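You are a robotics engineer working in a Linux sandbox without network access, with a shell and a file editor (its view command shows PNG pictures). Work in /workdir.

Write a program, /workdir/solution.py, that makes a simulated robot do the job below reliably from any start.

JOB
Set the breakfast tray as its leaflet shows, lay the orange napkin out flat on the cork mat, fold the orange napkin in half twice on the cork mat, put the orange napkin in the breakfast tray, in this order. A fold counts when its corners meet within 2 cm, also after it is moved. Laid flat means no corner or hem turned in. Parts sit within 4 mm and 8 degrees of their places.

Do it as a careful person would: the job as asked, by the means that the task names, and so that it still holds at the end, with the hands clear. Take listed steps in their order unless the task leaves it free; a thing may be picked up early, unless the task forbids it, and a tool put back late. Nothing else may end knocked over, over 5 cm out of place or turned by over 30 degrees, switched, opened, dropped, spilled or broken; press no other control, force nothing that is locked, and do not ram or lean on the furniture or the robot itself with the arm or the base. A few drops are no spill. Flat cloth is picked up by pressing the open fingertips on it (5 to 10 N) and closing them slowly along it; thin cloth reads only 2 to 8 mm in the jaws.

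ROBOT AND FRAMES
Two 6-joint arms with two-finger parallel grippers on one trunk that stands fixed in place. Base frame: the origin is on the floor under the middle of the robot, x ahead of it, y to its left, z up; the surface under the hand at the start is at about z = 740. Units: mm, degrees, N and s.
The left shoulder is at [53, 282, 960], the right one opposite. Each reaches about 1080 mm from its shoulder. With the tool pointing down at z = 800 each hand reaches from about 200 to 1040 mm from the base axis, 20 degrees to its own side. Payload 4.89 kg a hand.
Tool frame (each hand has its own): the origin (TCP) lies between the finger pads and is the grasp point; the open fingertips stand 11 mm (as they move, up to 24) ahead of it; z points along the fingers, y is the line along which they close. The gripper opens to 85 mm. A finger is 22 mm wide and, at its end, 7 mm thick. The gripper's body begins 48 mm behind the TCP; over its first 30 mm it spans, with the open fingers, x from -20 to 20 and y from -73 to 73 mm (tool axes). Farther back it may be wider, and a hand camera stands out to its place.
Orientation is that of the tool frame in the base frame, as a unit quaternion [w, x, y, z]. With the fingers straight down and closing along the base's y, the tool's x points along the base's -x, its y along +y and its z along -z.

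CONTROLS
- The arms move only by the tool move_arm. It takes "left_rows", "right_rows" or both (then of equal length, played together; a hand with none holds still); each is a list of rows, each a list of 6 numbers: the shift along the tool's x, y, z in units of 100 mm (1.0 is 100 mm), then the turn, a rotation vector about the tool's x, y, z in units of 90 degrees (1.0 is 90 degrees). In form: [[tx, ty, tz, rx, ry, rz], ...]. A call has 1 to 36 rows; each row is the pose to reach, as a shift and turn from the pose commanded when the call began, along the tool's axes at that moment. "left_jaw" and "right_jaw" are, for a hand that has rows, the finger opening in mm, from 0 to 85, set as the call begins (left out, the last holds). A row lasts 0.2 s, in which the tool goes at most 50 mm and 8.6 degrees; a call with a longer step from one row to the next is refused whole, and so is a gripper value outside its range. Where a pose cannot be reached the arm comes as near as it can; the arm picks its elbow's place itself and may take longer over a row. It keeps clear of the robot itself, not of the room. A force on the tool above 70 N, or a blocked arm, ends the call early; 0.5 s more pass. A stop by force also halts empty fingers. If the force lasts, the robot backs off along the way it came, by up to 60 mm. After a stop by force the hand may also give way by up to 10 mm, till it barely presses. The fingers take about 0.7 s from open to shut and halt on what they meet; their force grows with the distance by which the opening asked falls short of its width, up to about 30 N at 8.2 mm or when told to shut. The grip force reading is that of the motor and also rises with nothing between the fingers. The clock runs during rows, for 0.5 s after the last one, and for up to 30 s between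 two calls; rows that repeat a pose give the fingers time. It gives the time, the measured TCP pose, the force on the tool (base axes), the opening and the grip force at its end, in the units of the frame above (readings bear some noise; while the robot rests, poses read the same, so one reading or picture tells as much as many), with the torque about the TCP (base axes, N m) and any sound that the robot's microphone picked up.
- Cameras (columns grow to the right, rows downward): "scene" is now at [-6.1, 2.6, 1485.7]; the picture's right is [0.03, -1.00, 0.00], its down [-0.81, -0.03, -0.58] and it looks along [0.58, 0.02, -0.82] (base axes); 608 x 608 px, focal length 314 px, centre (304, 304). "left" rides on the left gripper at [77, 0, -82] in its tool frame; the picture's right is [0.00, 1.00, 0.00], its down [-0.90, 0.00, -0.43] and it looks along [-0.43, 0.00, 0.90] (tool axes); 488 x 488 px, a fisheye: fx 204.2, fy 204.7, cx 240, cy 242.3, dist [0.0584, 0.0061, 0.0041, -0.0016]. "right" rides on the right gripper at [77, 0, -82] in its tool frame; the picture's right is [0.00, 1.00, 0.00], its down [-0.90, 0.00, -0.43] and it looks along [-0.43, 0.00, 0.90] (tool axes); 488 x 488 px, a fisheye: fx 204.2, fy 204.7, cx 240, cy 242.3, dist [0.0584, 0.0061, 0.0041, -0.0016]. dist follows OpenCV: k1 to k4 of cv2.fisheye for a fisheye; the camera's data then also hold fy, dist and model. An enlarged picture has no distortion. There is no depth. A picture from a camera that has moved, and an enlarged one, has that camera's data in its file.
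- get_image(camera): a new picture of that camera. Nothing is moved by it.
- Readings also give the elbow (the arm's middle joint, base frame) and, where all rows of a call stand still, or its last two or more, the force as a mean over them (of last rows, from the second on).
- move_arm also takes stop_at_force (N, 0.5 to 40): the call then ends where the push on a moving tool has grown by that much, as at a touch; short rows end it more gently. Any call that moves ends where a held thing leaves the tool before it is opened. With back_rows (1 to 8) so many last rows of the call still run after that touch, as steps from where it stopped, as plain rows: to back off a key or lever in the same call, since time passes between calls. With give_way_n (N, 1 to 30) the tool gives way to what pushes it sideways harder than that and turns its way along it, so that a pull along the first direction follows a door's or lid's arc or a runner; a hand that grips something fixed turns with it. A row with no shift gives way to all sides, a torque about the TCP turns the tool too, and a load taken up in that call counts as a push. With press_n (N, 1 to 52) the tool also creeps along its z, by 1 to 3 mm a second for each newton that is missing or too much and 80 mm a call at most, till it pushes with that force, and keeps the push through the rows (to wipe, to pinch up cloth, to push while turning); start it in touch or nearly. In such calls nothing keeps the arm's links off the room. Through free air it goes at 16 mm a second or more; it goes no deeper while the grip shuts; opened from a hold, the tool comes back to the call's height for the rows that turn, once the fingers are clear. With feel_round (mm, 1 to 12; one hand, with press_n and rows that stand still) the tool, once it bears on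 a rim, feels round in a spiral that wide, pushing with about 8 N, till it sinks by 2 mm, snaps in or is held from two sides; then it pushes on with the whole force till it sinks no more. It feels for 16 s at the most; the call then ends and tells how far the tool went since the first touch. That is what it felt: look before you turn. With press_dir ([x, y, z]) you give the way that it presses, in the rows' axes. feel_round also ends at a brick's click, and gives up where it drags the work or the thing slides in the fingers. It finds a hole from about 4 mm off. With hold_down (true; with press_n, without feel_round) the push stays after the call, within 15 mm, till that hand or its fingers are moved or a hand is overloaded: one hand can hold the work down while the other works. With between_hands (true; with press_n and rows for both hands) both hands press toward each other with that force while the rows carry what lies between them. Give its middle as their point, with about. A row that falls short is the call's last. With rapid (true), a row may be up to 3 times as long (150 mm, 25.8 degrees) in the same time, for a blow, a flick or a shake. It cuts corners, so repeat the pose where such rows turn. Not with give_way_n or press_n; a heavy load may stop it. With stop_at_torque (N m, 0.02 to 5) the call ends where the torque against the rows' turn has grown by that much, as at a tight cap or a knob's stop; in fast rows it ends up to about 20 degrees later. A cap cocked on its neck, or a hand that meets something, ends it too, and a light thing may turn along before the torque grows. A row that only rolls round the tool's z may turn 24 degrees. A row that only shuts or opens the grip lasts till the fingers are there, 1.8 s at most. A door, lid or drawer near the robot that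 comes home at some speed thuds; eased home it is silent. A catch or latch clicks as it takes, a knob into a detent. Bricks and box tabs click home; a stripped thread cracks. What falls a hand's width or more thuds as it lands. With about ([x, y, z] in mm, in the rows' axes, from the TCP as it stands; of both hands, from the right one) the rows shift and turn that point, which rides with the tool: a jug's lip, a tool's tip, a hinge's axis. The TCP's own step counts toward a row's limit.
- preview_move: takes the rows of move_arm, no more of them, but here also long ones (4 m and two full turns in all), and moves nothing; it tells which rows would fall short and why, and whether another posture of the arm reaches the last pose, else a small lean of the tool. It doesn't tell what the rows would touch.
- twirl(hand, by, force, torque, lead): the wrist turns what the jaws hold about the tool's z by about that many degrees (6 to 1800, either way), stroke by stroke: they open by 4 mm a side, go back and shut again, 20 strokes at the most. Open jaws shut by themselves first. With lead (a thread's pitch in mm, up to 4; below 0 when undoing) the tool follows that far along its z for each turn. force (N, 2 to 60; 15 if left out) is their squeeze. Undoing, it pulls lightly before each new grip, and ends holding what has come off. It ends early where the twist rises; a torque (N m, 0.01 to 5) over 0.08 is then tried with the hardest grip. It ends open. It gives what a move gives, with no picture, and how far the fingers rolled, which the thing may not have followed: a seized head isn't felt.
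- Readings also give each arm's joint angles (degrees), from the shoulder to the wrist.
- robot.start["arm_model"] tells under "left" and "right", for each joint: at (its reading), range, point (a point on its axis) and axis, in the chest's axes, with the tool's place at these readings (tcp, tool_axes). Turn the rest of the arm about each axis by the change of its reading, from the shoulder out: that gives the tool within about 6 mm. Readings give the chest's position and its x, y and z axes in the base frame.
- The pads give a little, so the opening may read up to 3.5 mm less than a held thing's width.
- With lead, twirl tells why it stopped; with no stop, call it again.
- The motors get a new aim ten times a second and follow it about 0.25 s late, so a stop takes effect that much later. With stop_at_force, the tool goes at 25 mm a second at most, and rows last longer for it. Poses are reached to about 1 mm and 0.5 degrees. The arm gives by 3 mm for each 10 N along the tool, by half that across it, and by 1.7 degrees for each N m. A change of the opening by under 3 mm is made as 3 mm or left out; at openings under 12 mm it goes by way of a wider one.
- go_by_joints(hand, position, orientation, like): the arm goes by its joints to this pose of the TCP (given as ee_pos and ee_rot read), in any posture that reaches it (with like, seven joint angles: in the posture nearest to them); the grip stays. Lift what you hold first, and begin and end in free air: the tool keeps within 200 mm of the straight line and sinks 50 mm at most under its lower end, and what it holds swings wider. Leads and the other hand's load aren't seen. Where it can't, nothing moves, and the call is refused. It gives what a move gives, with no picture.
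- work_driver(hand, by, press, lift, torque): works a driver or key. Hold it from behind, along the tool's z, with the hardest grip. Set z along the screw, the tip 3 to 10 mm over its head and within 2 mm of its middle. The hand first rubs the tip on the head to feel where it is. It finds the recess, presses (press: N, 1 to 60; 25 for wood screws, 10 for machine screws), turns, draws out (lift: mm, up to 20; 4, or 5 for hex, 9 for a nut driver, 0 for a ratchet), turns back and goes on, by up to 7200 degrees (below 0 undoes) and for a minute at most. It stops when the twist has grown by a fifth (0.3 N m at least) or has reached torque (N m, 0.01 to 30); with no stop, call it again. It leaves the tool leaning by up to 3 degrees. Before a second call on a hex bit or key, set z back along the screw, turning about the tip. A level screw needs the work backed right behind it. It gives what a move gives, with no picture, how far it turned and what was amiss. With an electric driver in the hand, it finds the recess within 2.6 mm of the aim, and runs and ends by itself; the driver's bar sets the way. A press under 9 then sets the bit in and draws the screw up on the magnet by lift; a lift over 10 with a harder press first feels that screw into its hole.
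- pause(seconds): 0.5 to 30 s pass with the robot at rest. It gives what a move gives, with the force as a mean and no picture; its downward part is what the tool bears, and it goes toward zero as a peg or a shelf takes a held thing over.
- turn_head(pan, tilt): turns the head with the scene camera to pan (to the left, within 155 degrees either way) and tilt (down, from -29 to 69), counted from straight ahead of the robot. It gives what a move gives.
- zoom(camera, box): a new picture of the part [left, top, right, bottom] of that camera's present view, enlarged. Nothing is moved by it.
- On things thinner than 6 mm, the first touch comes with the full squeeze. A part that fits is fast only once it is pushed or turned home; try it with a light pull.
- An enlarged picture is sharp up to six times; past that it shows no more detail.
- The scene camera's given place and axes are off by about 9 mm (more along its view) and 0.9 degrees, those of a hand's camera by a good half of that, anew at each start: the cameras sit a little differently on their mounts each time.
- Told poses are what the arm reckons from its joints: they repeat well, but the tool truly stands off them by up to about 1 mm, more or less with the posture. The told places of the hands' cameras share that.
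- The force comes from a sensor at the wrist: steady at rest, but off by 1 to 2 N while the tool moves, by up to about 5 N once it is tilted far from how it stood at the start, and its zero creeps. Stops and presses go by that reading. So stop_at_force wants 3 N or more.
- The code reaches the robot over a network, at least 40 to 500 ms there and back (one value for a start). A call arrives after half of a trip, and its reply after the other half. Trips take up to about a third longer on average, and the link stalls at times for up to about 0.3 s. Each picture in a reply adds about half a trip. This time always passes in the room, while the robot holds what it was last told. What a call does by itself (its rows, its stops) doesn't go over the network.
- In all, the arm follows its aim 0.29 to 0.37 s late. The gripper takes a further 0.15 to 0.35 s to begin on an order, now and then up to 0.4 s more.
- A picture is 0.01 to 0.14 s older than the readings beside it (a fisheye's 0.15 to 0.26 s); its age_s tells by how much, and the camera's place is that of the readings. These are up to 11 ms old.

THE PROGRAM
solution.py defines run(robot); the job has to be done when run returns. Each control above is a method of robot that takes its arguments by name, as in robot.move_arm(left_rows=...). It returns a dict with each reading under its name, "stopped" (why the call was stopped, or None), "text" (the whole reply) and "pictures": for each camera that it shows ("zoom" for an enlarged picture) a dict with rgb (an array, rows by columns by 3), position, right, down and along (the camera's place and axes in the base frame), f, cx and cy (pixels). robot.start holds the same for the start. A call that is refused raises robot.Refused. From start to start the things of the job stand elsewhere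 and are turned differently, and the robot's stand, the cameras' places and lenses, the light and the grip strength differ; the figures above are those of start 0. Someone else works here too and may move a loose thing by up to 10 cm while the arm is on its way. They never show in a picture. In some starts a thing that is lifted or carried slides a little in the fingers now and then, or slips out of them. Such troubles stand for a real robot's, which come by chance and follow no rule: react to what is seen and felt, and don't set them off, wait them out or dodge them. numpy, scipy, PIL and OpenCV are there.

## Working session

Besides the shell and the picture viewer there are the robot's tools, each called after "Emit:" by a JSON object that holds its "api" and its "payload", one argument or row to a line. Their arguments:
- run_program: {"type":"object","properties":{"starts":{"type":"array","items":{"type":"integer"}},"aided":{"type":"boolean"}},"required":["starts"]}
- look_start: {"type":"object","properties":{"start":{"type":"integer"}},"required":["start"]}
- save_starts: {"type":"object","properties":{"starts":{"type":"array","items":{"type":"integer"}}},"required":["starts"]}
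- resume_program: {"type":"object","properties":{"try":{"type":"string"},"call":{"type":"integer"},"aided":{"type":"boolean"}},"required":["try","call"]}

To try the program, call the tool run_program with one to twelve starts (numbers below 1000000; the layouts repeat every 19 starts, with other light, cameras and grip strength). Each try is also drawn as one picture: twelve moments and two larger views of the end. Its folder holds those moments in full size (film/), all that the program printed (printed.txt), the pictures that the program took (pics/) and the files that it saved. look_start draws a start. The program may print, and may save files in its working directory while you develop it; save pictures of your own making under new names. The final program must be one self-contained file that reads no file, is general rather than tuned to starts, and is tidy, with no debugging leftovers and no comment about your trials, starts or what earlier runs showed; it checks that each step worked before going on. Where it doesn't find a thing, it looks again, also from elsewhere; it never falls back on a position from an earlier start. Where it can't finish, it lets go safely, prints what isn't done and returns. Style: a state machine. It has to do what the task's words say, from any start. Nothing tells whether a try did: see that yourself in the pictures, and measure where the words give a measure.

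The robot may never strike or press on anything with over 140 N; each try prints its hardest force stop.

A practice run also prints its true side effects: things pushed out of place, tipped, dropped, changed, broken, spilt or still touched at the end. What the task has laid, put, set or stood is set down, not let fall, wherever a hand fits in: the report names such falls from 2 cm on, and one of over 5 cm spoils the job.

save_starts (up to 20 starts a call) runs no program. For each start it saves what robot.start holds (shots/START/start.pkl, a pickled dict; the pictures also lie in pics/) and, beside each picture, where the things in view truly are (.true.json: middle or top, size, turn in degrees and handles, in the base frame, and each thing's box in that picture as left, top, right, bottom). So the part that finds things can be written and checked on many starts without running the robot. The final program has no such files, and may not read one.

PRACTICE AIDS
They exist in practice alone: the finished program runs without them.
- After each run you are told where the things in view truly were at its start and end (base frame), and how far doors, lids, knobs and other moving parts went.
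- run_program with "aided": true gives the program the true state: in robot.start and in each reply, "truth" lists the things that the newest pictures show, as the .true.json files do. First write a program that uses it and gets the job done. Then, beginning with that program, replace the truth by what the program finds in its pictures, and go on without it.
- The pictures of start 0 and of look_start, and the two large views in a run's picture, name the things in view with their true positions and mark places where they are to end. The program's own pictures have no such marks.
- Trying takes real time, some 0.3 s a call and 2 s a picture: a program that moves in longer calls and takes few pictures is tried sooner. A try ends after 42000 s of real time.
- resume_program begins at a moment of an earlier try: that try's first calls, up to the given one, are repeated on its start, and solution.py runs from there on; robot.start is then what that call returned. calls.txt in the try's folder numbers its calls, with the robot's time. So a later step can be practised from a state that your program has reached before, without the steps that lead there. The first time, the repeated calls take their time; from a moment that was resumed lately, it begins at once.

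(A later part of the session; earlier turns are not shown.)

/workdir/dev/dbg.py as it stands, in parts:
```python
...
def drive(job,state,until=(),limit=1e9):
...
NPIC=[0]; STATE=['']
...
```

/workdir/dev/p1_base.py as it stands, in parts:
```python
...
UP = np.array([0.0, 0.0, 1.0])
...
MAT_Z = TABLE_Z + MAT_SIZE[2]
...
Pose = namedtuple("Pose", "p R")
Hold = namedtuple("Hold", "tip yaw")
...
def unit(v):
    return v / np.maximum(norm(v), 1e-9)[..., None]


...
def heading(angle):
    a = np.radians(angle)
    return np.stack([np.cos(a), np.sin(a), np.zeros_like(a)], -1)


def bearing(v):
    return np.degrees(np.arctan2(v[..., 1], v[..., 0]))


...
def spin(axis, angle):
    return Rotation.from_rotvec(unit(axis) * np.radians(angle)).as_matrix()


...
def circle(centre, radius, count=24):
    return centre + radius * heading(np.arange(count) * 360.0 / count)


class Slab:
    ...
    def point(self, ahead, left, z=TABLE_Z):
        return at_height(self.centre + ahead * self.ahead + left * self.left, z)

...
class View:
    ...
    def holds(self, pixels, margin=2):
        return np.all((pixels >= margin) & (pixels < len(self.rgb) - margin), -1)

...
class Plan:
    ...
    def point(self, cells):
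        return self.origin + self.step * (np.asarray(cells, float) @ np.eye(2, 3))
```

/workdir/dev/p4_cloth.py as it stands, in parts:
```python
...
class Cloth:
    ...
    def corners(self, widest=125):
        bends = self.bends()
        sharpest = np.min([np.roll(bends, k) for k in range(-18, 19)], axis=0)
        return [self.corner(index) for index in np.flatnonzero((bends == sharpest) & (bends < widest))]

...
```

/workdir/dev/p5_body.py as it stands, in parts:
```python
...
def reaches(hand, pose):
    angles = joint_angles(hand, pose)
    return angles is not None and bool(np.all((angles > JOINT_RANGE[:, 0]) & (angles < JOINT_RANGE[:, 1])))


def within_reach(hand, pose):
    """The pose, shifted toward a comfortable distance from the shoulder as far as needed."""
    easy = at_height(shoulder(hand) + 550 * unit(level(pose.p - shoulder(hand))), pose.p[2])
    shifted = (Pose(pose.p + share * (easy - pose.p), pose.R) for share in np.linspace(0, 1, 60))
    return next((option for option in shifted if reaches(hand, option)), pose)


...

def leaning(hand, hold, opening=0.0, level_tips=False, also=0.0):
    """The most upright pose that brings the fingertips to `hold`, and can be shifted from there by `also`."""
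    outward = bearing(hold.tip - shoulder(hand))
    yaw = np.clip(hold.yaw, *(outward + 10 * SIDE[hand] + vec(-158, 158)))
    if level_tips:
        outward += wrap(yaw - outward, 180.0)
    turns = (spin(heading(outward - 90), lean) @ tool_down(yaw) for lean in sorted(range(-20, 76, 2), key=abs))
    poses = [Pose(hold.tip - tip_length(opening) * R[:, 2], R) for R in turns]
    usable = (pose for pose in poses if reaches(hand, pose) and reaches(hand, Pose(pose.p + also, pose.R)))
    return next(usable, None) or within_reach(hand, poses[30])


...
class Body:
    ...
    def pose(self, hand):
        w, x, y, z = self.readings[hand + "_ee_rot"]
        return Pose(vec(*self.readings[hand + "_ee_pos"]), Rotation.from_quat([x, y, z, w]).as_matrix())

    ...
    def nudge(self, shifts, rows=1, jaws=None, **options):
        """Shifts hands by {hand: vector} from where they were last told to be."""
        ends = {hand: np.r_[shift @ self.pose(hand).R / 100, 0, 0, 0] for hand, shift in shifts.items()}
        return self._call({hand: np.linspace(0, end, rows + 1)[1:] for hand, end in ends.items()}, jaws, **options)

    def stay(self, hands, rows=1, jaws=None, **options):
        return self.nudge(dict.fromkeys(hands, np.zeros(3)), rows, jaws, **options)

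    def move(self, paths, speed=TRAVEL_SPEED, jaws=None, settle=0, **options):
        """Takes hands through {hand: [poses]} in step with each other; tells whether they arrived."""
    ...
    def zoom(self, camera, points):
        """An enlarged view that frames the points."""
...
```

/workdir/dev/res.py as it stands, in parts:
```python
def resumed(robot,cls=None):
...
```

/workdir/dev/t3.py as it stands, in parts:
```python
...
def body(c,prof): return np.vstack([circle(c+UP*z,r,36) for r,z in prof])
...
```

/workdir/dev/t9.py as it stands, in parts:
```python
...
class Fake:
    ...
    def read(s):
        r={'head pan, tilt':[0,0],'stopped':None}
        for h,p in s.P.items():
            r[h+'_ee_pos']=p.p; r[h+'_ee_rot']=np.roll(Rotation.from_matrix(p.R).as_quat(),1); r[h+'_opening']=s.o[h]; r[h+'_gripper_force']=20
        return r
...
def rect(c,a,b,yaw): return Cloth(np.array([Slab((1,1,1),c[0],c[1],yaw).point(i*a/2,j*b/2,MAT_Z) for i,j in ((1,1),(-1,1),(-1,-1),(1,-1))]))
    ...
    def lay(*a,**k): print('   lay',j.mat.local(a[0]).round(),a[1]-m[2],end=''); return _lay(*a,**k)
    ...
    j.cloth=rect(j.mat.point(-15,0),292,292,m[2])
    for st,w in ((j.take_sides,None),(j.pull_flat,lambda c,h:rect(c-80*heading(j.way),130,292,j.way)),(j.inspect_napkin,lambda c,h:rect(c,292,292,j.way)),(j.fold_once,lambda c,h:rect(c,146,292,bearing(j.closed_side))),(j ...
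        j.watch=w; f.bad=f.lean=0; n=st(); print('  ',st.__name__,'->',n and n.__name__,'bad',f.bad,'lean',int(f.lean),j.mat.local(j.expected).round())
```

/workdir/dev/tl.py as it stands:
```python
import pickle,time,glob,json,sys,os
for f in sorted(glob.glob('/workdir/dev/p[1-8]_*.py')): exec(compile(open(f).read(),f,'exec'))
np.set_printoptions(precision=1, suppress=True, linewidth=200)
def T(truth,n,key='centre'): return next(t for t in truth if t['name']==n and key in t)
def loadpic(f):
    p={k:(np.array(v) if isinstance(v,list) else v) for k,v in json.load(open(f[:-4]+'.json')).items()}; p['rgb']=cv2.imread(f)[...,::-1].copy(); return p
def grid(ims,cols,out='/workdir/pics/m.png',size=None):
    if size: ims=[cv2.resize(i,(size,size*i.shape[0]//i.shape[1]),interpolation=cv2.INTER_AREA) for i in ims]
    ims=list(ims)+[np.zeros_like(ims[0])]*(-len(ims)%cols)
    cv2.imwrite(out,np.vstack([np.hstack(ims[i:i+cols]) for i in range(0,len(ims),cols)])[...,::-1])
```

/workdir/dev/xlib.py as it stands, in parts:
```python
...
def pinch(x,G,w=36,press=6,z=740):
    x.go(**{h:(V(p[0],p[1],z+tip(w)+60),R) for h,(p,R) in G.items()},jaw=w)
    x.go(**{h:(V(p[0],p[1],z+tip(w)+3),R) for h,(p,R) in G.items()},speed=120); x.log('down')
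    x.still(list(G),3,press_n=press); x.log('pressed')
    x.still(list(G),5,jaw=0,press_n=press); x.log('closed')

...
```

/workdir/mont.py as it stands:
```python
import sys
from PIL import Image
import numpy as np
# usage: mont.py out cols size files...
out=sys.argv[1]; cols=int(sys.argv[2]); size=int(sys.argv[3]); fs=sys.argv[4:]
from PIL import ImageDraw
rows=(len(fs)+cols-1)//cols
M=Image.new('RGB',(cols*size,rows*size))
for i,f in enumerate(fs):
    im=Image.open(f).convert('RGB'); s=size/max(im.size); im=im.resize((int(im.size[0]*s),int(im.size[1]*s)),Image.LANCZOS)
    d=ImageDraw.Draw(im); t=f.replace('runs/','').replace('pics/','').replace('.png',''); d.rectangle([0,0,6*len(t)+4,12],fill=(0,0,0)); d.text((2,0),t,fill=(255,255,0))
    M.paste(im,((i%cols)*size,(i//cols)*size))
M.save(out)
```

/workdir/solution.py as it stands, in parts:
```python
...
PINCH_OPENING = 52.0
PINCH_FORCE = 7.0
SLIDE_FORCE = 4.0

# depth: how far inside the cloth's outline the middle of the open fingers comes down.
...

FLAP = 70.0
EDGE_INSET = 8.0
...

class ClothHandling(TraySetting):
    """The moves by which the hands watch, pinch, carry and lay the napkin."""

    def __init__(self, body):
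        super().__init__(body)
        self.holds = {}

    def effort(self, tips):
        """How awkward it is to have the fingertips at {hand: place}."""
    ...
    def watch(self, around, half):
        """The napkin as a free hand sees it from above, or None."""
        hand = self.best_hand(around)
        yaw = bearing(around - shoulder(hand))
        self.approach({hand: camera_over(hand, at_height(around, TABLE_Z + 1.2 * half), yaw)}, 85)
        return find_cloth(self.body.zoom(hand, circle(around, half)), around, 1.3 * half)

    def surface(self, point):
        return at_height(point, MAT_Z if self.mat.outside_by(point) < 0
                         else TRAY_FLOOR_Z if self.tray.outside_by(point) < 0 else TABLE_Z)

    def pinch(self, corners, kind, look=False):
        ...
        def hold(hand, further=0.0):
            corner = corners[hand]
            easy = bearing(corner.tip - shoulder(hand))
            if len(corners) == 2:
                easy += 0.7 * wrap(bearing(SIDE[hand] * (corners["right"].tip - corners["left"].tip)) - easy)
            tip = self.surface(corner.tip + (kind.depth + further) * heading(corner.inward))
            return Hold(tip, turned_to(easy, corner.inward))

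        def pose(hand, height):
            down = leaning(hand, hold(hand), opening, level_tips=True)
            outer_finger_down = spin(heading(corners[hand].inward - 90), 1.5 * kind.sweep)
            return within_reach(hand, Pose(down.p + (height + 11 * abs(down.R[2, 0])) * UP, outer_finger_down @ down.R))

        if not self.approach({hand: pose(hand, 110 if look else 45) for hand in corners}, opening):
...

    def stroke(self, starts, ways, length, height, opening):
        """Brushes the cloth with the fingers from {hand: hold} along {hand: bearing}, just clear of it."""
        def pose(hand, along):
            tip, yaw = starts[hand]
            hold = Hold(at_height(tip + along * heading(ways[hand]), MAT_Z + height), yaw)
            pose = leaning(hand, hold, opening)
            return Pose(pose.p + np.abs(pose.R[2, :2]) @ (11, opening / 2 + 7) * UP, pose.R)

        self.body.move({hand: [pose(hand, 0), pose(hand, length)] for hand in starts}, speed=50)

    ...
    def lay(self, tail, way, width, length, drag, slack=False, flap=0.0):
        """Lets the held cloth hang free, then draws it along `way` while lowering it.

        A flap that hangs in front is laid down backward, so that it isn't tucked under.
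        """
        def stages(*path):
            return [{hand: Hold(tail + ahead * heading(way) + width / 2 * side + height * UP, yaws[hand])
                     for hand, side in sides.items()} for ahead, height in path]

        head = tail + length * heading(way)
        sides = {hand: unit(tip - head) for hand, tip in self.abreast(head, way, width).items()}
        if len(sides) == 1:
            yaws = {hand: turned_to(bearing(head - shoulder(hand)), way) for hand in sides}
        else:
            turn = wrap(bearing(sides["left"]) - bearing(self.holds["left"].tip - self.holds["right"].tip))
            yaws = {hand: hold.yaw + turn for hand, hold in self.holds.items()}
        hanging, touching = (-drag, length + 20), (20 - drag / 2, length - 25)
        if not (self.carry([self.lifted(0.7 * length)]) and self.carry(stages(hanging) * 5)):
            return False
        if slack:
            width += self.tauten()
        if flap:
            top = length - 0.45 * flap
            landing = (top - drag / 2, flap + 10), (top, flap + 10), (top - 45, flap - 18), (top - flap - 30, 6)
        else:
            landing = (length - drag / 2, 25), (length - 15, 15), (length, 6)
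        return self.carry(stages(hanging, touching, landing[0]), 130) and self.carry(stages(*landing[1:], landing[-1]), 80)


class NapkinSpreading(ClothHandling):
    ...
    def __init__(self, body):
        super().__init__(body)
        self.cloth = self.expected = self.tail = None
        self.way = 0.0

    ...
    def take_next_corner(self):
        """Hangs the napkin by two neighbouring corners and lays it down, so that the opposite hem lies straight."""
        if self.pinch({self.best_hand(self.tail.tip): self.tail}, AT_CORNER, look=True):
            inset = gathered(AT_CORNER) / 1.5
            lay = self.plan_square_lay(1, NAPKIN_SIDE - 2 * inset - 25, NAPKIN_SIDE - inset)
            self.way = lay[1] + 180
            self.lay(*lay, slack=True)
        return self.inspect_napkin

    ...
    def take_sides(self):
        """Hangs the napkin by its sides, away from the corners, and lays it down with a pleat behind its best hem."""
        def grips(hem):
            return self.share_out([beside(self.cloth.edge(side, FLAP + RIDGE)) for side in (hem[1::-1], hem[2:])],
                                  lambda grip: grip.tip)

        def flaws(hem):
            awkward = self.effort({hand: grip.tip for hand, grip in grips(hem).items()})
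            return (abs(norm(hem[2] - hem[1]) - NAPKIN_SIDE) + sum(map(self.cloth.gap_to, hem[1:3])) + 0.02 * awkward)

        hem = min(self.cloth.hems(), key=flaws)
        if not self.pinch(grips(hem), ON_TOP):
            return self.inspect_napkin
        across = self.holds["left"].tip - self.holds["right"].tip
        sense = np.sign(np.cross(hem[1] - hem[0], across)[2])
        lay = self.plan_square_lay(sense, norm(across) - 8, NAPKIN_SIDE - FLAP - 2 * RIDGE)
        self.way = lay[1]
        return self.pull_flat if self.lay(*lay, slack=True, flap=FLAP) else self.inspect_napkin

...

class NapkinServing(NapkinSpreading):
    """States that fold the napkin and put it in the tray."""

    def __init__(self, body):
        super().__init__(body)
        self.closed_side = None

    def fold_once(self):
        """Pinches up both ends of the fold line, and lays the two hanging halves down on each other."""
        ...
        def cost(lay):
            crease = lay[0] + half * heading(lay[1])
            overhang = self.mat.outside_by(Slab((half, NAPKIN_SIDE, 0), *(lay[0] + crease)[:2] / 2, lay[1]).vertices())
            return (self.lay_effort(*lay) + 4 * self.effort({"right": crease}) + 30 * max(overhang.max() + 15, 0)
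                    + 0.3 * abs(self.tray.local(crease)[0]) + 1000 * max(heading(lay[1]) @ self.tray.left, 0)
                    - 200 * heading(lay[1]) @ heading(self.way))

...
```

View /workdir/pics/m.png

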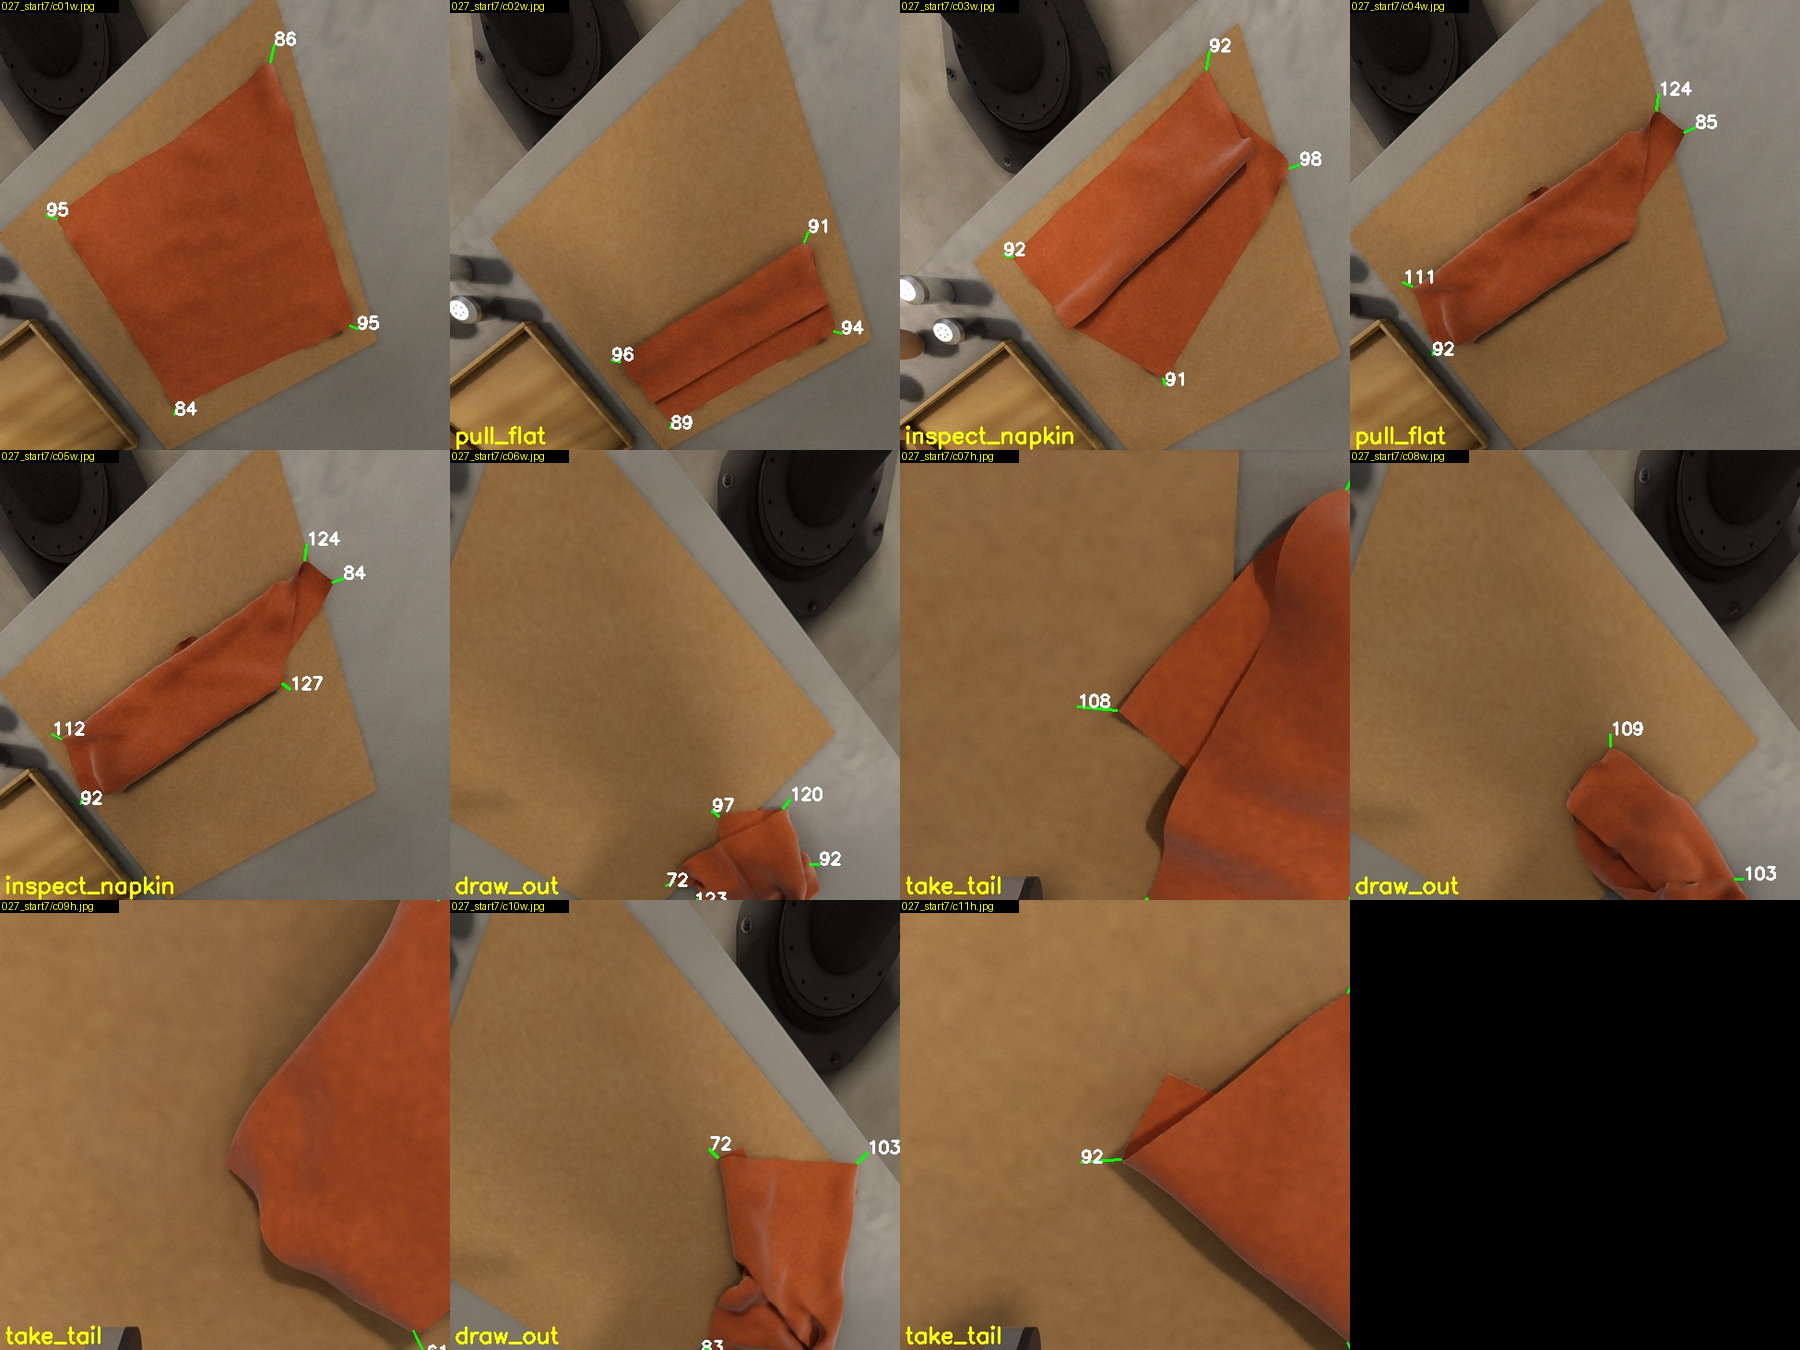

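```bash
cd /workdir; ./lg 026_start7 | grep -A22 TAUT | grep -v "RESULT\|cloth\|TAUT" | cut -c1-130; echo; ./lg 027_start7 | grep -m1 -A22 TAUT | grep -v "RESULT\|cloth"| cut -c1-130; grep "press_n=4" runs/027_start7/log.txt | cut -c1-220
```

```text
 [11 213.8s] l=16 r=16 | l [673,164,818] o2.1 g25.3 | r [672,-114,819] o2.1 g26.4 
 nap [[706,154,754],[865,172,756],[879,-110,748],[672,-124,753]] 0.71 809.0
 nap [[706,154,754],[865,172,756],[879,-110,748],[671,-124,753]] 0.71 809.0
 [13 216.6s] l=7 r=7 | l [706,163,773] o2.1 g26.3 | r [707,-112,772] o2.1 g25.9 
 nap [[695,141,746],[864,172,756],[875,-113,748],[665,-118,744]] 0.67 765.0
 [15 219.2s] l=2 l_jaw=52.0 r=2 r_jaw=52.0 | l [706,163,773] o51.7 g0.0 | r [707,-112,773] o52.5 g0.1 
 nap [[680,145,753],[864,172,755],[874,-113,748],[658,-117,744]] 0.69 768.0
 [16 220.6s] l=3 r=3 | l [706,163,829] o52.1 g0.0 | r [707,-112,830] o52.5 g0.0 
 nap [[681,142,751],[864,172,755],[874,-113,748],[672,-121,744]] 0.68 769.0
 [17 226.1s] r=23 r_jaw=85.0 l=23 l_jaw=85.0 | l [778,-15,1038] o85.3 g0.1 | r [459,-578,1122] o85.3 g0.1 
 [19 233.4s] l=23 l_jaw=0.0 r=23 r_jaw=0.0 | l [674,138,801] o0.0 g19.3 | r [685,-85,800] o0.0 g20.5 
 [20 234.7s] l=2 r=2 | l [675,139,771] o0.0 g19.3 | r [685,-84,770] o0.0 g21.0 
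 nap [[681,141,744],[864,172,755],[874,-113,748],[671,-121,744]] 0.68 763.0
 [21 236.2s] press_n=4 l=3 r=3 | l [674,139,769] o0.0 g18.9 | r [686,-84,768] o0.0 g20.5 
 nap [[681,142,744],[864,172,755],[874,-113,748],[671,-121,744]] 0.69 761.0
 [22 239.2s] press_n=4 l=10 r=10 | l [581,139,768] o0.0 g19.2 | r [581,-88,767] o0.0 g20.6 
 nap [[594,142,744],[827,177,755],[848,-107,748],[568,-124,744]] 0.89 759.0
 [23 240.4s] l=2 r=2 | l [580,139,786] o0.0 g18.7 | r [580,-88,786] o0.0 g20.3 
 nap [[594,142,748],[827,177,755],[848,-107,748],[566,-123,744]] 0.89 758.0
 [24 246.0s] r=24 r_jaw=85.0 l=24 l_jaw=85.0 | l [778,-12,1040] o85.3 g0.1 | r [456,-579,1121] o85.3 g0.0 
--
 [33 273.2s] l=14 r=14 | l [729,170,832] o2.1 g25.4 | r [731,-119,834] o1.7 g25.8 
 nap [[549,169,744],[751,164,756],[725,-118,745],[542,-113,744]] 0.66 822.0
 nap [[549,169,744],[752,164,756],[725,-118,745],[542,-113,744]] 0.66 822.0
 [35 276.2s] l=8 r=8 | l [685,170,773] o2.1 g25.8 | r [686,-118,776] o1.7 g25.7 
 nap [[549,169,744],[736,168,751],[721,-120,744],[542,-113,744]] 0.64 766.0
 [37 279.4s] l=2 l_jaw=52.0 r=2 r_jaw=52.0 | l [685,169,772] o52.5 g0.1 | r [686,-118,777] o52.1 g0.1 
 nap [[549,169,744],[745,165,744],[723,-117,744],[542,-113,744]] 0.65 767.0
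 [38 280.9s] l=3 r=3 | l [685,170,830] o52.5 g0.1 | r [685,-118,825] o52.1 g0.1 
 [39 286.4s] r=23 r_jaw=85.0 l=23 l_jaw=85.0 | l [778,-14,1039] o85.3 g0.0 | r [456,-578,1120] o84.8 g0.0 
 [41 293.4s] l=21 l_jaw=0.0 r=21 r_jaw=0.0 | l [732,145,801] o0.0 g20.2 | r [719,-85,805] o0.0 g19.6 
 [42 294.6s] l=2 r=2 | l [731,144,771] o0.0 g20.6 | r [718,-85,770] o0.0 g19.1 
 nap [[549,169,744],[746,166,744],[721,-118,744],[542,-113,744]] 0.65 766.0
 [43 296.1s] press_n=4 l=3 r=3 | l [732,144,768] o0.0 g20.3 | r [718,-85,768] o0.0 g18.9 
 nap [[549,169,744],[748,168,744],[720,-118,744],[542,-113,744]] 0.65 764.0
 [44 298.9s] press_n=4 l=10 r=10 | l [844,142,767] o0.0 g19.9 | r [844,-91,768] o0.0 g20.0 
 nap [[568,153,744],[858,167,744],[845,-122,744],[579,-132,744]] 0.95 755.0
 [45 300.2s] l=2 r=2 | l [843,143,785] o0.0 g19.8 | r [844,-91,786] o0.0 g19.4 
 nap [[568,153,744],[857,165,744],[844,-122,744],[579,-132,744]] 0.94 758.0
 [46 305.5s] r=22 r_jaw=85.0 l=22 l_jaw=85.0 | l [778,-15,1039] o85.3 g0.0 | r [460,-581,1120] o85.3 g0.1 

 -> TAUT gain 17 span 283 [-0,-2,-0] [0,2,0]
 [11 212.8s] l=11 r=11 | l [723,167,847] o2.1 g23.6 | r [724,-116,847] o2.1 g26.0 
 nap [[726,168,752],[880,163,754],[881,-118,748],[721,-123,752]] 0.54 838.0
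 [12 216.2s] l=12 r=12 | l [800,166,773] o2.1 g23.1 | r [800,-115,773] o2.1 g25.6 
 nap [[733,169,753],[860,163,754],[860,-119,748],[730,-123,756]] 0.45 763.0
STATE pull_flat
 [13 218.1s] l=2 l_jaw=52.0 r=2 r_jaw=52.0 | l [800,167,773] o52.1 g0.0 | r [800,-115,773] o52.1 g0.0 
 nap [[733,169,753],[860,163,753],[860,-119,748],[729,-122,754]] 0.45 761.0
 [14 219.5s] l=3 r=3 | l [800,167,830] o52.1 g0.0 | r [800,-115,829] o52.1 g0.0 
 nap [[734,169,753],[860,163,754],[860,-119,748],[730,-122,754]] 0.45 761.0
 [15 224.9s] r=23 r_jaw=85.0 l=23 l_jaw=85.0 | l [777,-13,1040] o85.3 g0.1 | r [457,-578,1120] o84.8 g0.1 
 [17 232.0s] l=23 l_jaw=0.0 r=23 r_jaw=0.0 | l [744,147,801] o0.0 g15.3 | r [742,-103,801] o0.0 g19.5 
 [18 233.5s] l=2 r=2 | l [745,147,772] o0.0 g15.3 | r [740,-102,771] o0.0 g20.0 
 nap [[735,171,744],[860,163,754],[860,-119,748],[731,-122,744]] 0.45 759.0
 [19 235.0s] press_n=4.0 l=3 r=3 | l [746,148,768] o0.0 g15.2 | r [741,-101,768] o0.0 g19.5 
 nap [[735,171,745],[860,163,754],[860,-119,748],[731,-121,744]] 0.45 759.0
 [20 239.0s] press_n=4.0 l=16 r=16 | l [556,151,768] o0.0 g15.2 | r [556,-101,767] o0.0 g19.6 
 nap [[543,175,744],[655,215,752],[789,-36,748],[546,-122,744]] 0.66 779.0
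 [21 240.3s] l=2 r=2 | l [555,152,786] o0.0 g14.7 | r [555,-102,786] o0.0 g19.4 
 nap [[535,176,744],[656,216,751],[789,-36,748],[548,-118,744]] 0.67 768.0
STATE inspect_napkin
 [22 245.9s] r=24 r_jaw=85.0 l=24 l_jaw=85.0 | l [752,-15,1040] o84.8 g0.1 | r [459,-580,1119] o85.3 g0.0 
  [19 235.0s r271] move_arm press_n=4.0 l_rows=3 r_rows=3 | l [746.4, 148.2, 768.5] o0.0 g15.2 F[0.1, 0.5, 3.8] | r [741.4, -101.8, 768.6] o0.0 g19.5 F[-0.1, -0.1, 3.6]
  [20 239.0s r304] move_arm press_n=4.0 l_rows=16 r_rows=16 | l [556.6, 151.7, 768.2] o0.0 g15.2 F[2.4, 0.4, 4.1] | r [556.8, -101.8, 767.9] o0.0 g19.6 F[2.7, 0.5, 3.5]
```

```bash
cd /workdir
python3 - <<'E'
s=open('dev/p7_napkin.py').read()
a=s.index('        return self.pull_flat if'); b=s.index('class NapkinServing')
s=s[:a]+'''        if self.lay(*lay, slack=True, flap=FLAP):
            self.smooth_out(self.way)
        return self.inspect_napkin


'''+s[b:]
s=s.replace('and lays it down with a pleat behind its best hem."""','and lays it down with its best hem leading."""')
s=s.replace('''            landing = (top - drag / 2, flap + 10), (top, flap + 10), (top - 45, flap - 18), (top - flap - 30, 6)
''','''            landing = ((top - drag / 2, flap + 12), (top, flap + 12), (top - 40, flap - 18), (top - flap - 25, 6),
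                       (length, 5))
''')
s=s.replace('''    def stroke(''','''    def smooth_out(self, way):
        """Undoes the pinches: the fingers open pressing on the cloth, and so draw it flat as they move on."""
        holds, self.holds = self.holds, {}
        self.body.move({hand: [poised(hand, Hold(self.surface(tip), yaw), 0, 2)] for hand, (tip, yaw) in holds.items()})
        self.body.stay(holds, 2, press_n=PINCH_FORCE)
        for jaws in (28, PINCH_OPENING):
            self.body.nudge(dict.fromkeys(holds, 20 * heading(way)), 4, jaws, press_n=PINCH_FORCE)
        self.body.nudge(dict.fromkeys(holds, 25 * UP), 2)

    def stroke(''')
s=s.replace('''            down = leaning(hand, hold(hand), opening, level_tips=True)
            outer_finger_down = spin(heading(corners[hand].inward - 90), 1.5 * kind.sweep)
            return within_reach(hand, Pose(down.p + (height + 11 * abs(down.R[2, 0])) * UP, outer_finger_down @ down.R))
''','''            place, turn = poised(hand, hold(hand), opening, height)
            outer_finger_down = spin(heading(corners[hand].inward - 90), 1.5 * kind.sweep)
            return Pose(place, outer_finger_down @ turn)
''')
s=s.replace('''class ClothHandling(''','''def poised(hand, hold, opening, height):
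    """The pose that has both fingertips at the same height above a hold."""
    down = leaning(hand, hold, opening, level_tips=True)
    return within_reach(hand, Pose(down.p + (height + 11 * abs(down.R[2, 0])) * UP, down.R))


class ClothHandling(''')
s=s.replace("SLIDE_FORCE = 4.0\n","").replace("FLAP = 70.0","FLAP = 60.0")
open('dev/p7_napkin.py','w').write(s)
s=open('dev/p5_body.py').read()
s=s.replace('''def leaning(hand, hold, opening=0.0, level_tips=False, also=0.0):
    """The most upright pose that brings the fingertips to `hold`, and can be shifted from there by `also`."""''','''def leaning(hand, hold, opening=0.0, level_tips=False):
    """The most upright pose that brings the fingertips to `hold`."""''')
s=s.replace('''    usable = (pose for pose in poses if reaches(hand, pose) and reaches(hand, Pose(pose.p + also, pose.R)))
    return next(usable, None) or within_reach(hand, poses[30])''','''    return next((pose for pose in poses if reaches(hand, pose)), None) or within_reach(hand, poses[30])''')
open('dev/p5_body.py','w').write(s)
s=open('dev/t9.py').read()
s=s.replace("(j.pull_flat,lambda c,h:rect(c-80*heading(j.way),130,292,j.way)),","")
open('dev/t9.py','w').write(s)
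E
python3 dev/t9.py | grep -c "bad 0"
cat > dev/e7.py <<'E'
def run(robot):
    spy,job=resumed(robot); job.expected=job.mat.point(0,0,MAT_Z); job.cloth=job.watch(job.expected,250)
    drive(job,job.take_sides,until=('take_heap',),limit=380)
E
./rs 022_start7 e7.py
```

```text
33
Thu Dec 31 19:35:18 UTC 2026
```

Emit:
{"api": "resume_program", "payload": {
  "try": "runs/022_start7",
  "call": 73,
  "aided": true
}}

```text
start 7: the program ran to its end; ended at 261 s after 29 calls; force stops 0; side effects: none; picture: runs/028_start7/film.png
truly, at the start (base frame, mm): egg cup middle [556.0, -425.0, 763.0], turned -90.0 degrees; boiled egg middle [548.0, -316.0, 767.0], turned 102.0 degrees; salt pot middle [523.0, -228.0, 768.0], turned -170.0 degrees; pepper pot middle [577.0, -231.0, 768.0], turned 34.0 degrees; little jam jar middle [612.0, -629.0, 762.0], turned -178.0 degrees; orange napkin middle [715.0, 349.0, 760.0], its own corners [[705.0, 367.0, 741.0], [676.0, 255.0, 743.0], [681.0, 328.0, 787.0], [772.0, 451.0, 741.0]], 22% lying open; cork mat top [713.0, 25.0, 743.0], turned -90.0 degrees; breakfast tray top [738.0, -320.0, 746.0], turned -90.0 degrees; egg ring middle [556.0, -502.0, 746.0], turned -90.0 degrees; breakfast tray middle [738.0, -360.0, 752.0], turned -90.0 degrees
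truly, at the end (base frame, mm): egg cup middle [556.0, -425.0, 763.0], turned -90.0 degrees; boiled egg middle [548.0, -316.0, 767.0], turned 102.0 degrees; salt pot middle [523.0, -228.0, 768.0], turned -170.0 degrees; pepper pot middle [577.0, -231.0, 768.0], turned 34.0 degrees; little jam jar middle [612.0, -629.0, 762.0], turned -178.0 degrees; orange napkin middle [643.0, 43.0, 752.0], its own corners [[585.0, 143.0, 744.0], [738.0, 157.0, 752.0], [704.0, -126.0, 747.0], [551.0, -65.0, 744.0]], 49% lying open; cork mat top [713.0, 25.0, 743.0], turned -90.0 degrees; breakfast tray top [738.0, -320.0, 746.0], turned -90.0 degrees; egg ring middle [556.0, -502.0, 746.0], turned -90.0 degrees
```

```bash
cd /workdir; python3 sm.py 028; ./lg 028_start7 | cut -c1-200 | grep "RESULT\|TAUT\|Error"; python3 mont.py pics/m.png 4 450 runs/028_start7/c*.jpg
```

```text
028_start7   [29 260.0s r403 (.97) sides!S(.65) INS sides!L(.49) INS
 -> TAUT gain 15 span 281 [-0,-2,-0] [0,2,0]
RESULT inspect_napkin sides [188.6 300.7 196.6 296] gaps [3.4 7.5 4.2 4] | open 0.65 top 762.0 z [744. 753. 748. 744.] d01,12,23,30,02,13 [194.2 288.1 186.1 285.3 350.1 337]
RESULT inspect_napkin sides [197.4 300.1 121.7 251] gaps [25.6 6.9 3.4 6] | open 0.49 top 789.0 z [744. 752. 747. 744.] d01,12,23,30,02,13 [153.8 285.1 164.7 210.8 294.2 290]
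```

View /workdir/pics/m.png

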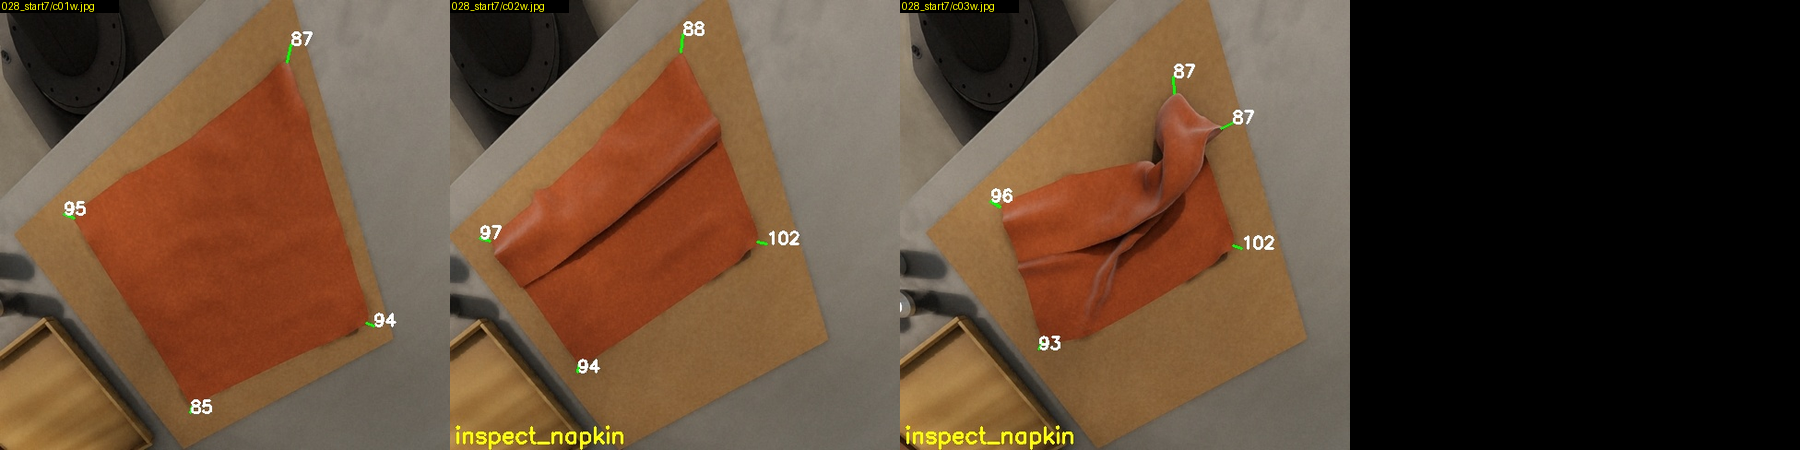

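```bash
cd /workdir; python3 - <<'E'
s=open('dev/p7_napkin.py').read()
s=s.replace('''            landing = ((top - drag / 2, flap + 12), (top, flap + 12), (top - 40, flap - 18), (top - flap - 25, 6),
                       (length, 5))
''','''            landing = ((top - drag / 2, flap + 12), (top, flap + 12), (top - 18, flap - 12), (top - 42, 24),
                       (top + 5, 18), (length + 5, 8))
''')
s=s.replace("self.way = lay[1] + 180\n","self.way = self.creased_side = lay[1]\n")
s=s.replace("        self.way = 0.0","        self.way = self.creased_side = 0.0")
s=s.replace("        self.way = lay[1]\n","        self.way = lay[1]\n        self.creased_side += self.way - bearing(hem[1] - hem[0])\n")
s=s.replace("- 200 * heading(lay[1]) @ heading(self.way))","+ 200 * heading(lay[1]) @ heading(self.creased_side))")
s=s.replace("+ sum(map(self.cloth.gap_to, hem[1:3])) + 0.02 * awkward)","+ sum(map(self.cloth.gap_to, hem[1:3])) + 0.02 * awkward\n                    + 10 * unit(hem[1] - hem[0]) @ heading(self.way))")
open('dev/p7_napkin.py','w').write(s)
E
./lg 028_start7 | grep -m1 -A18 TAUT | grep -v "RESULT\|cloth"| cut -c1-130; python3 dev/t9.py | grep -v "bad 0" ; ./rs 022_start7 e7.py
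```

```text
 -> TAUT gain 15 span 281 [-0,-2,-0] [0,2,0]
 [11 213.1s] l=12 r=12 | l [709,167,840] o2.1 g25.3 | r [710,-116,839] o2.1 g26.4 
 nap [[726,167,761],[887,164,754],[888,-116,749],[711,-122,759]] 0.62 830.0
 [12 218.0s] l=19 r=19 | l [658,165,771] o2.1 g25.7 | r [658,-115,772] o2.1 g26.2 
 nap [[607,166,754],[765,175,752],[793,-112,748],[618,-124,744]] 0.6 762.0
 [13 219.1s] l=1 r=1 | l [658,165,769] o2.1 g26.0 | r [659,-115,770] o2.1 g25.9 
 nap [[608,167,754],[765,174,753],[793,-112,748],[619,-124,744]] 0.6 761.0
 [14 220.3s] press_n=7.0 l=2 r=2 | l [658,165,769] o2.1 g25.9 | r [659,-115,769] o2.1 g25.7 
 nap [[608,167,754],[765,174,753],[793,-112,748],[620,-124,744]] 0.6 761.0
 [15 222.0s] press_n=7.0 l=4 l_jaw=28.0 r=4 r_jaw=28.0 | l [639,165,767] o28.8 g0.1 | r [639,-114,767] o28.8 g0.6 
 nap [[586,161,746],[748,169,753],[765,-119,747],[590,-123,744]] 0.59 760.0
 [16 223.7s] press_n=7.0 l=4 l_jaw=52.0 r=4 r_jaw=52.0 | l [619,165,764] o52.7 g0.4 | r [619,-115,764] o52.7 g0.4 
 nap [[542,163,744],[735,163,753],[742,-126,747],[560,-124,744]] 0.65 763.0
 [17 225.0s] l=2 r=2 | l [618,165,786] o52.1 g0.0 | r [619,-114,788] o52.1 g0.0 
 nap [[542,162,744],[736,162,753],[741,-126,748],[555,-123,744]] 0.65 762.0
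STATE inspect_napkin
 [18 230.6s] r=24 r_jaw=85.0 l=24 l_jaw=85.0 | l [779,-14,1040] o84.8 g0.0 | r [459,-579,1121] o84.8 g0.1 
(463, 125, 0)

(613, -25, 0)

(713, 125, 0)

(813, 175, 0)

(663, -486, -45)

   lay [  0. 146.] 270   take_sides -> inspect_napkin bad 7 lean 40 [0. 0.]
   lay [-20. 160.] 270   fold_once -> fold_twice bad 2 lean 10 [-20.  87.]
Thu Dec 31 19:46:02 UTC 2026
```

Emit:
{"api": "resume_program", "payload": {
  "try": "runs/022_start7",
  "call": 73,
  "aided": true
}}

```text
start 7: the program ran to its end; ended at 386 s after 77 calls; force stops 0; side effects: none; picture: runs/029_start7/film.png
truly, at the start (base frame, mm): egg cup middle [556.0, -425.0, 763.0], turned -90.0 degrees; boiled egg middle [548.0, -316.0, 767.0], turned 102.0 degrees; salt pot middle [523.0, -228.0, 768.0], turned -170.0 degrees; pepper pot middle [577.0, -231.0, 768.0], turned 34.0 degrees; little jam jar middle [612.0, -629.0, 762.0], turned -178.0 degrees; orange napkin middle [715.0, 349.0, 760.0], its own corners [[705.0, 367.0, 741.0], [676.0, 255.0, 743.0], [681.0, 328.0, 787.0], [772.0, 451.0, 741.0]], 22% lying open; cork mat top [713.0, 25.0, 743.0], turned -90.0 degrees; breakfast tray top [738.0, -320.0, 746.0], turned -90.0 degrees; egg ring middle [556.0, -502.0, 746.0], turned -90.0 degrees; breakfast tray middle [738.0, -360.0, 752.0], turned -90.0 degrees
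truly, at the end (base frame, mm): egg cup middle [556.0, -425.0, 763.0], turned -90.0 degrees; boiled egg middle [548.0, -316.0, 767.0], turned 102.0 degrees; salt pot middle [523.0, -228.0, 768.0], turned -170.0 degrees; pepper pot middle [577.0, -231.0, 768.0], turned 34.0 degrees; little jam jar middle [612.0, -629.0, 762.0], turned -178.0 degrees; orange napkin middle [692.0, -5.0, 753.0], its own corners [[564.0, 103.0, 744.0], [781.0, 95.0, 746.0], [725.0, -145.0, 744.0], [647.0, -118.0, 744.0]], 52% lying open; cork mat top [713.0, 25.0, 743.0], turned -90.0 degrees; breakfast tray top [738.0, -320.0, 746.0], turned -90.0 degrees; egg ring middle [556.0, -502.0, 746.0], turned -90.0 degrees
```

```bash
cd /workdir; python3 sm.py 029; ./lg 029_start7 | cut -c1-200 | grep "RESULT\|TAUT\|Error"; python3 mont.py pics/m.png 4 450 runs/029_start7/c*.jpg
```

```text
029_start7   [77 385.8s r1033 (.97) sides!S(.78) INS sides!S(.73) INS sides!S(.79) INS sides!S(.74) INS sides!L(.5) INS
 -> TAUT gain 20 span 286 [0,-1,-0] [0,1,-0]
RESULT inspect_napkin sides [203.8 300.3 263. 297] gaps [2. 5.6 3.5 0] | open 0.78 top 770.0 z [754. 755. 748. 745.] d01,12,23,30,02,13 [238.5 286.5 174.1 273.8 362.1 329]
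 -> TAUT gain 13 span 287 [0,-2,-0] [0,3,-0]
RESULT inspect_napkin sides [218.4 299.3 223.4 294] gaps [0.6 2.2 8.9 2] | open 0.73 top 760.0 z [744. 744. 744. 744.] d01,12,23,30,02,13 [215. 238.6 176. 283. 331.9 317]
 -> TAUT gain 13 span 287 [-0,-2,-0] [0,2,-0]
RESULT inspect_napkin sides [304.7 212.3 298.6 260] gaps [2.1 9.1 4.9 3] | open 0.79 top 766.0 z [746. 759. 757. 746.] d01,12,23,30,02,13 [229.4 284.2 174.5 293.5 368.9 332]
 -> TAUT gain 9 span 287 [0,-2,-0] [0,2,-1]
RESULT inspect_napkin sides [220.3 300.2 220.3 296] gaps [0.5 1.6 3.8 3] | open 0.74 top 761.0 z [744. 744. 744. 744.] d01,12,23,30,02,13 [222.9 241. 177. 291. 342.8 319]
RESULT inspect_napkin sides [115.9 305.7 221.8 271. ] gaps [14.8 9.7 17.2 5] | open 0.52 top 796.0 z [744. 746. 744. 744.] d01,12,23,30,02,13 [217.2 246.5 82.5 236.1 295.7 251]
```

View /workdir/pics/m.png

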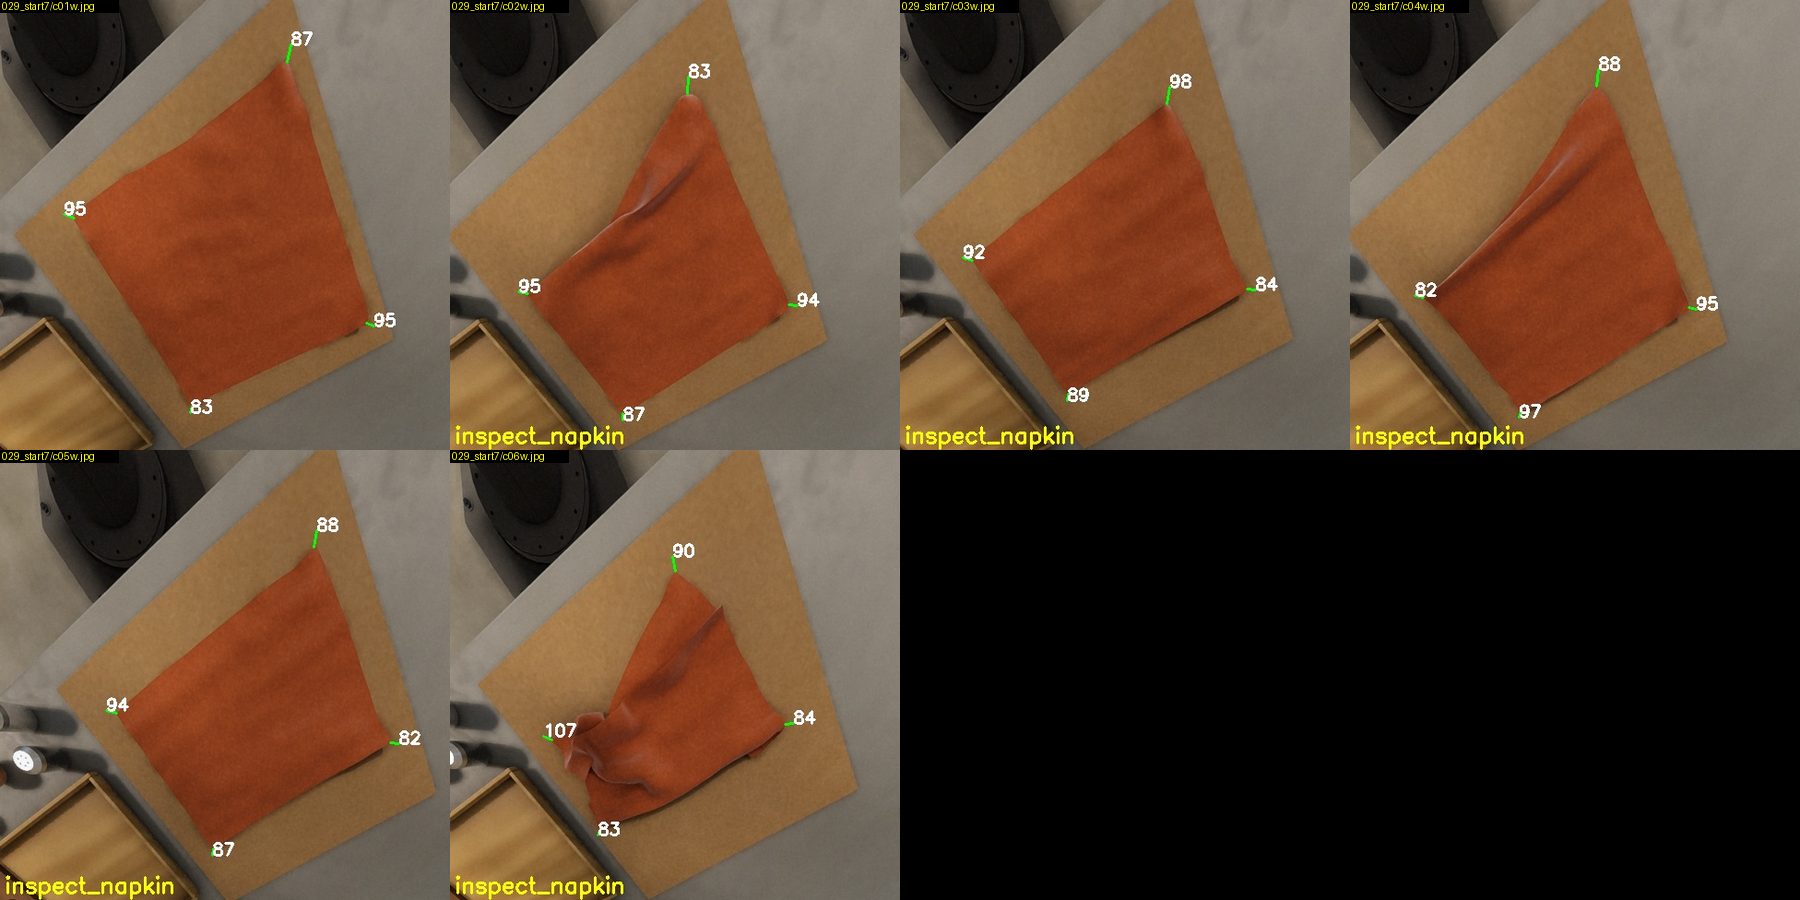

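```bash
cd /workdir
python3 - <<'E'
s=open('dev/p7_napkin.py').read()
a=s.index("            top = length - 0.45"); b=s.index("        else:\n            landing")
s=s[:a]+"            landing = (length - drag / 2, flap + 15), (length + 4, flap + 12), (length - 14, 6)\n"+s[b:]
s=s.replace("FLAP = 60.0","FLAP = 18.0")
open('dev/p7_napkin.py','w').write(s)
E
cat > dev/e7.py <<'E'
_so=ClothHandling.smooth_out
def _so2(job,way):
    for h,x in job.holds.items():
        v=job.body.zoom(h,circle(x.tip,70)); NPIC[0]+=1; cv2.imwrite('c%02dr.jpg'%NPIC[0],v.rgb[...,::-1])
    _so(job,way)
ClothHandling.smooth_out=_so2
def run(robot):
    spy,job=resumed(robot); job.expected=job.mat.point(0,0,MAT_Z); job.cloth=job.watch(job.expected,250)
    for k in range(3):
        s=drive(job,job.take_sides,until=('inspect_napkin',)); s=drive(job,s,until=('take_heap','take_sides','fold_once'))
        if s.__name__=='take_heap': break
    drive(job,s,until=('take_heap','take_sides','inspect_napkin'))
E
./rs 022_start7 e7.py
```

```text
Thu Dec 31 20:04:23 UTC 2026
```

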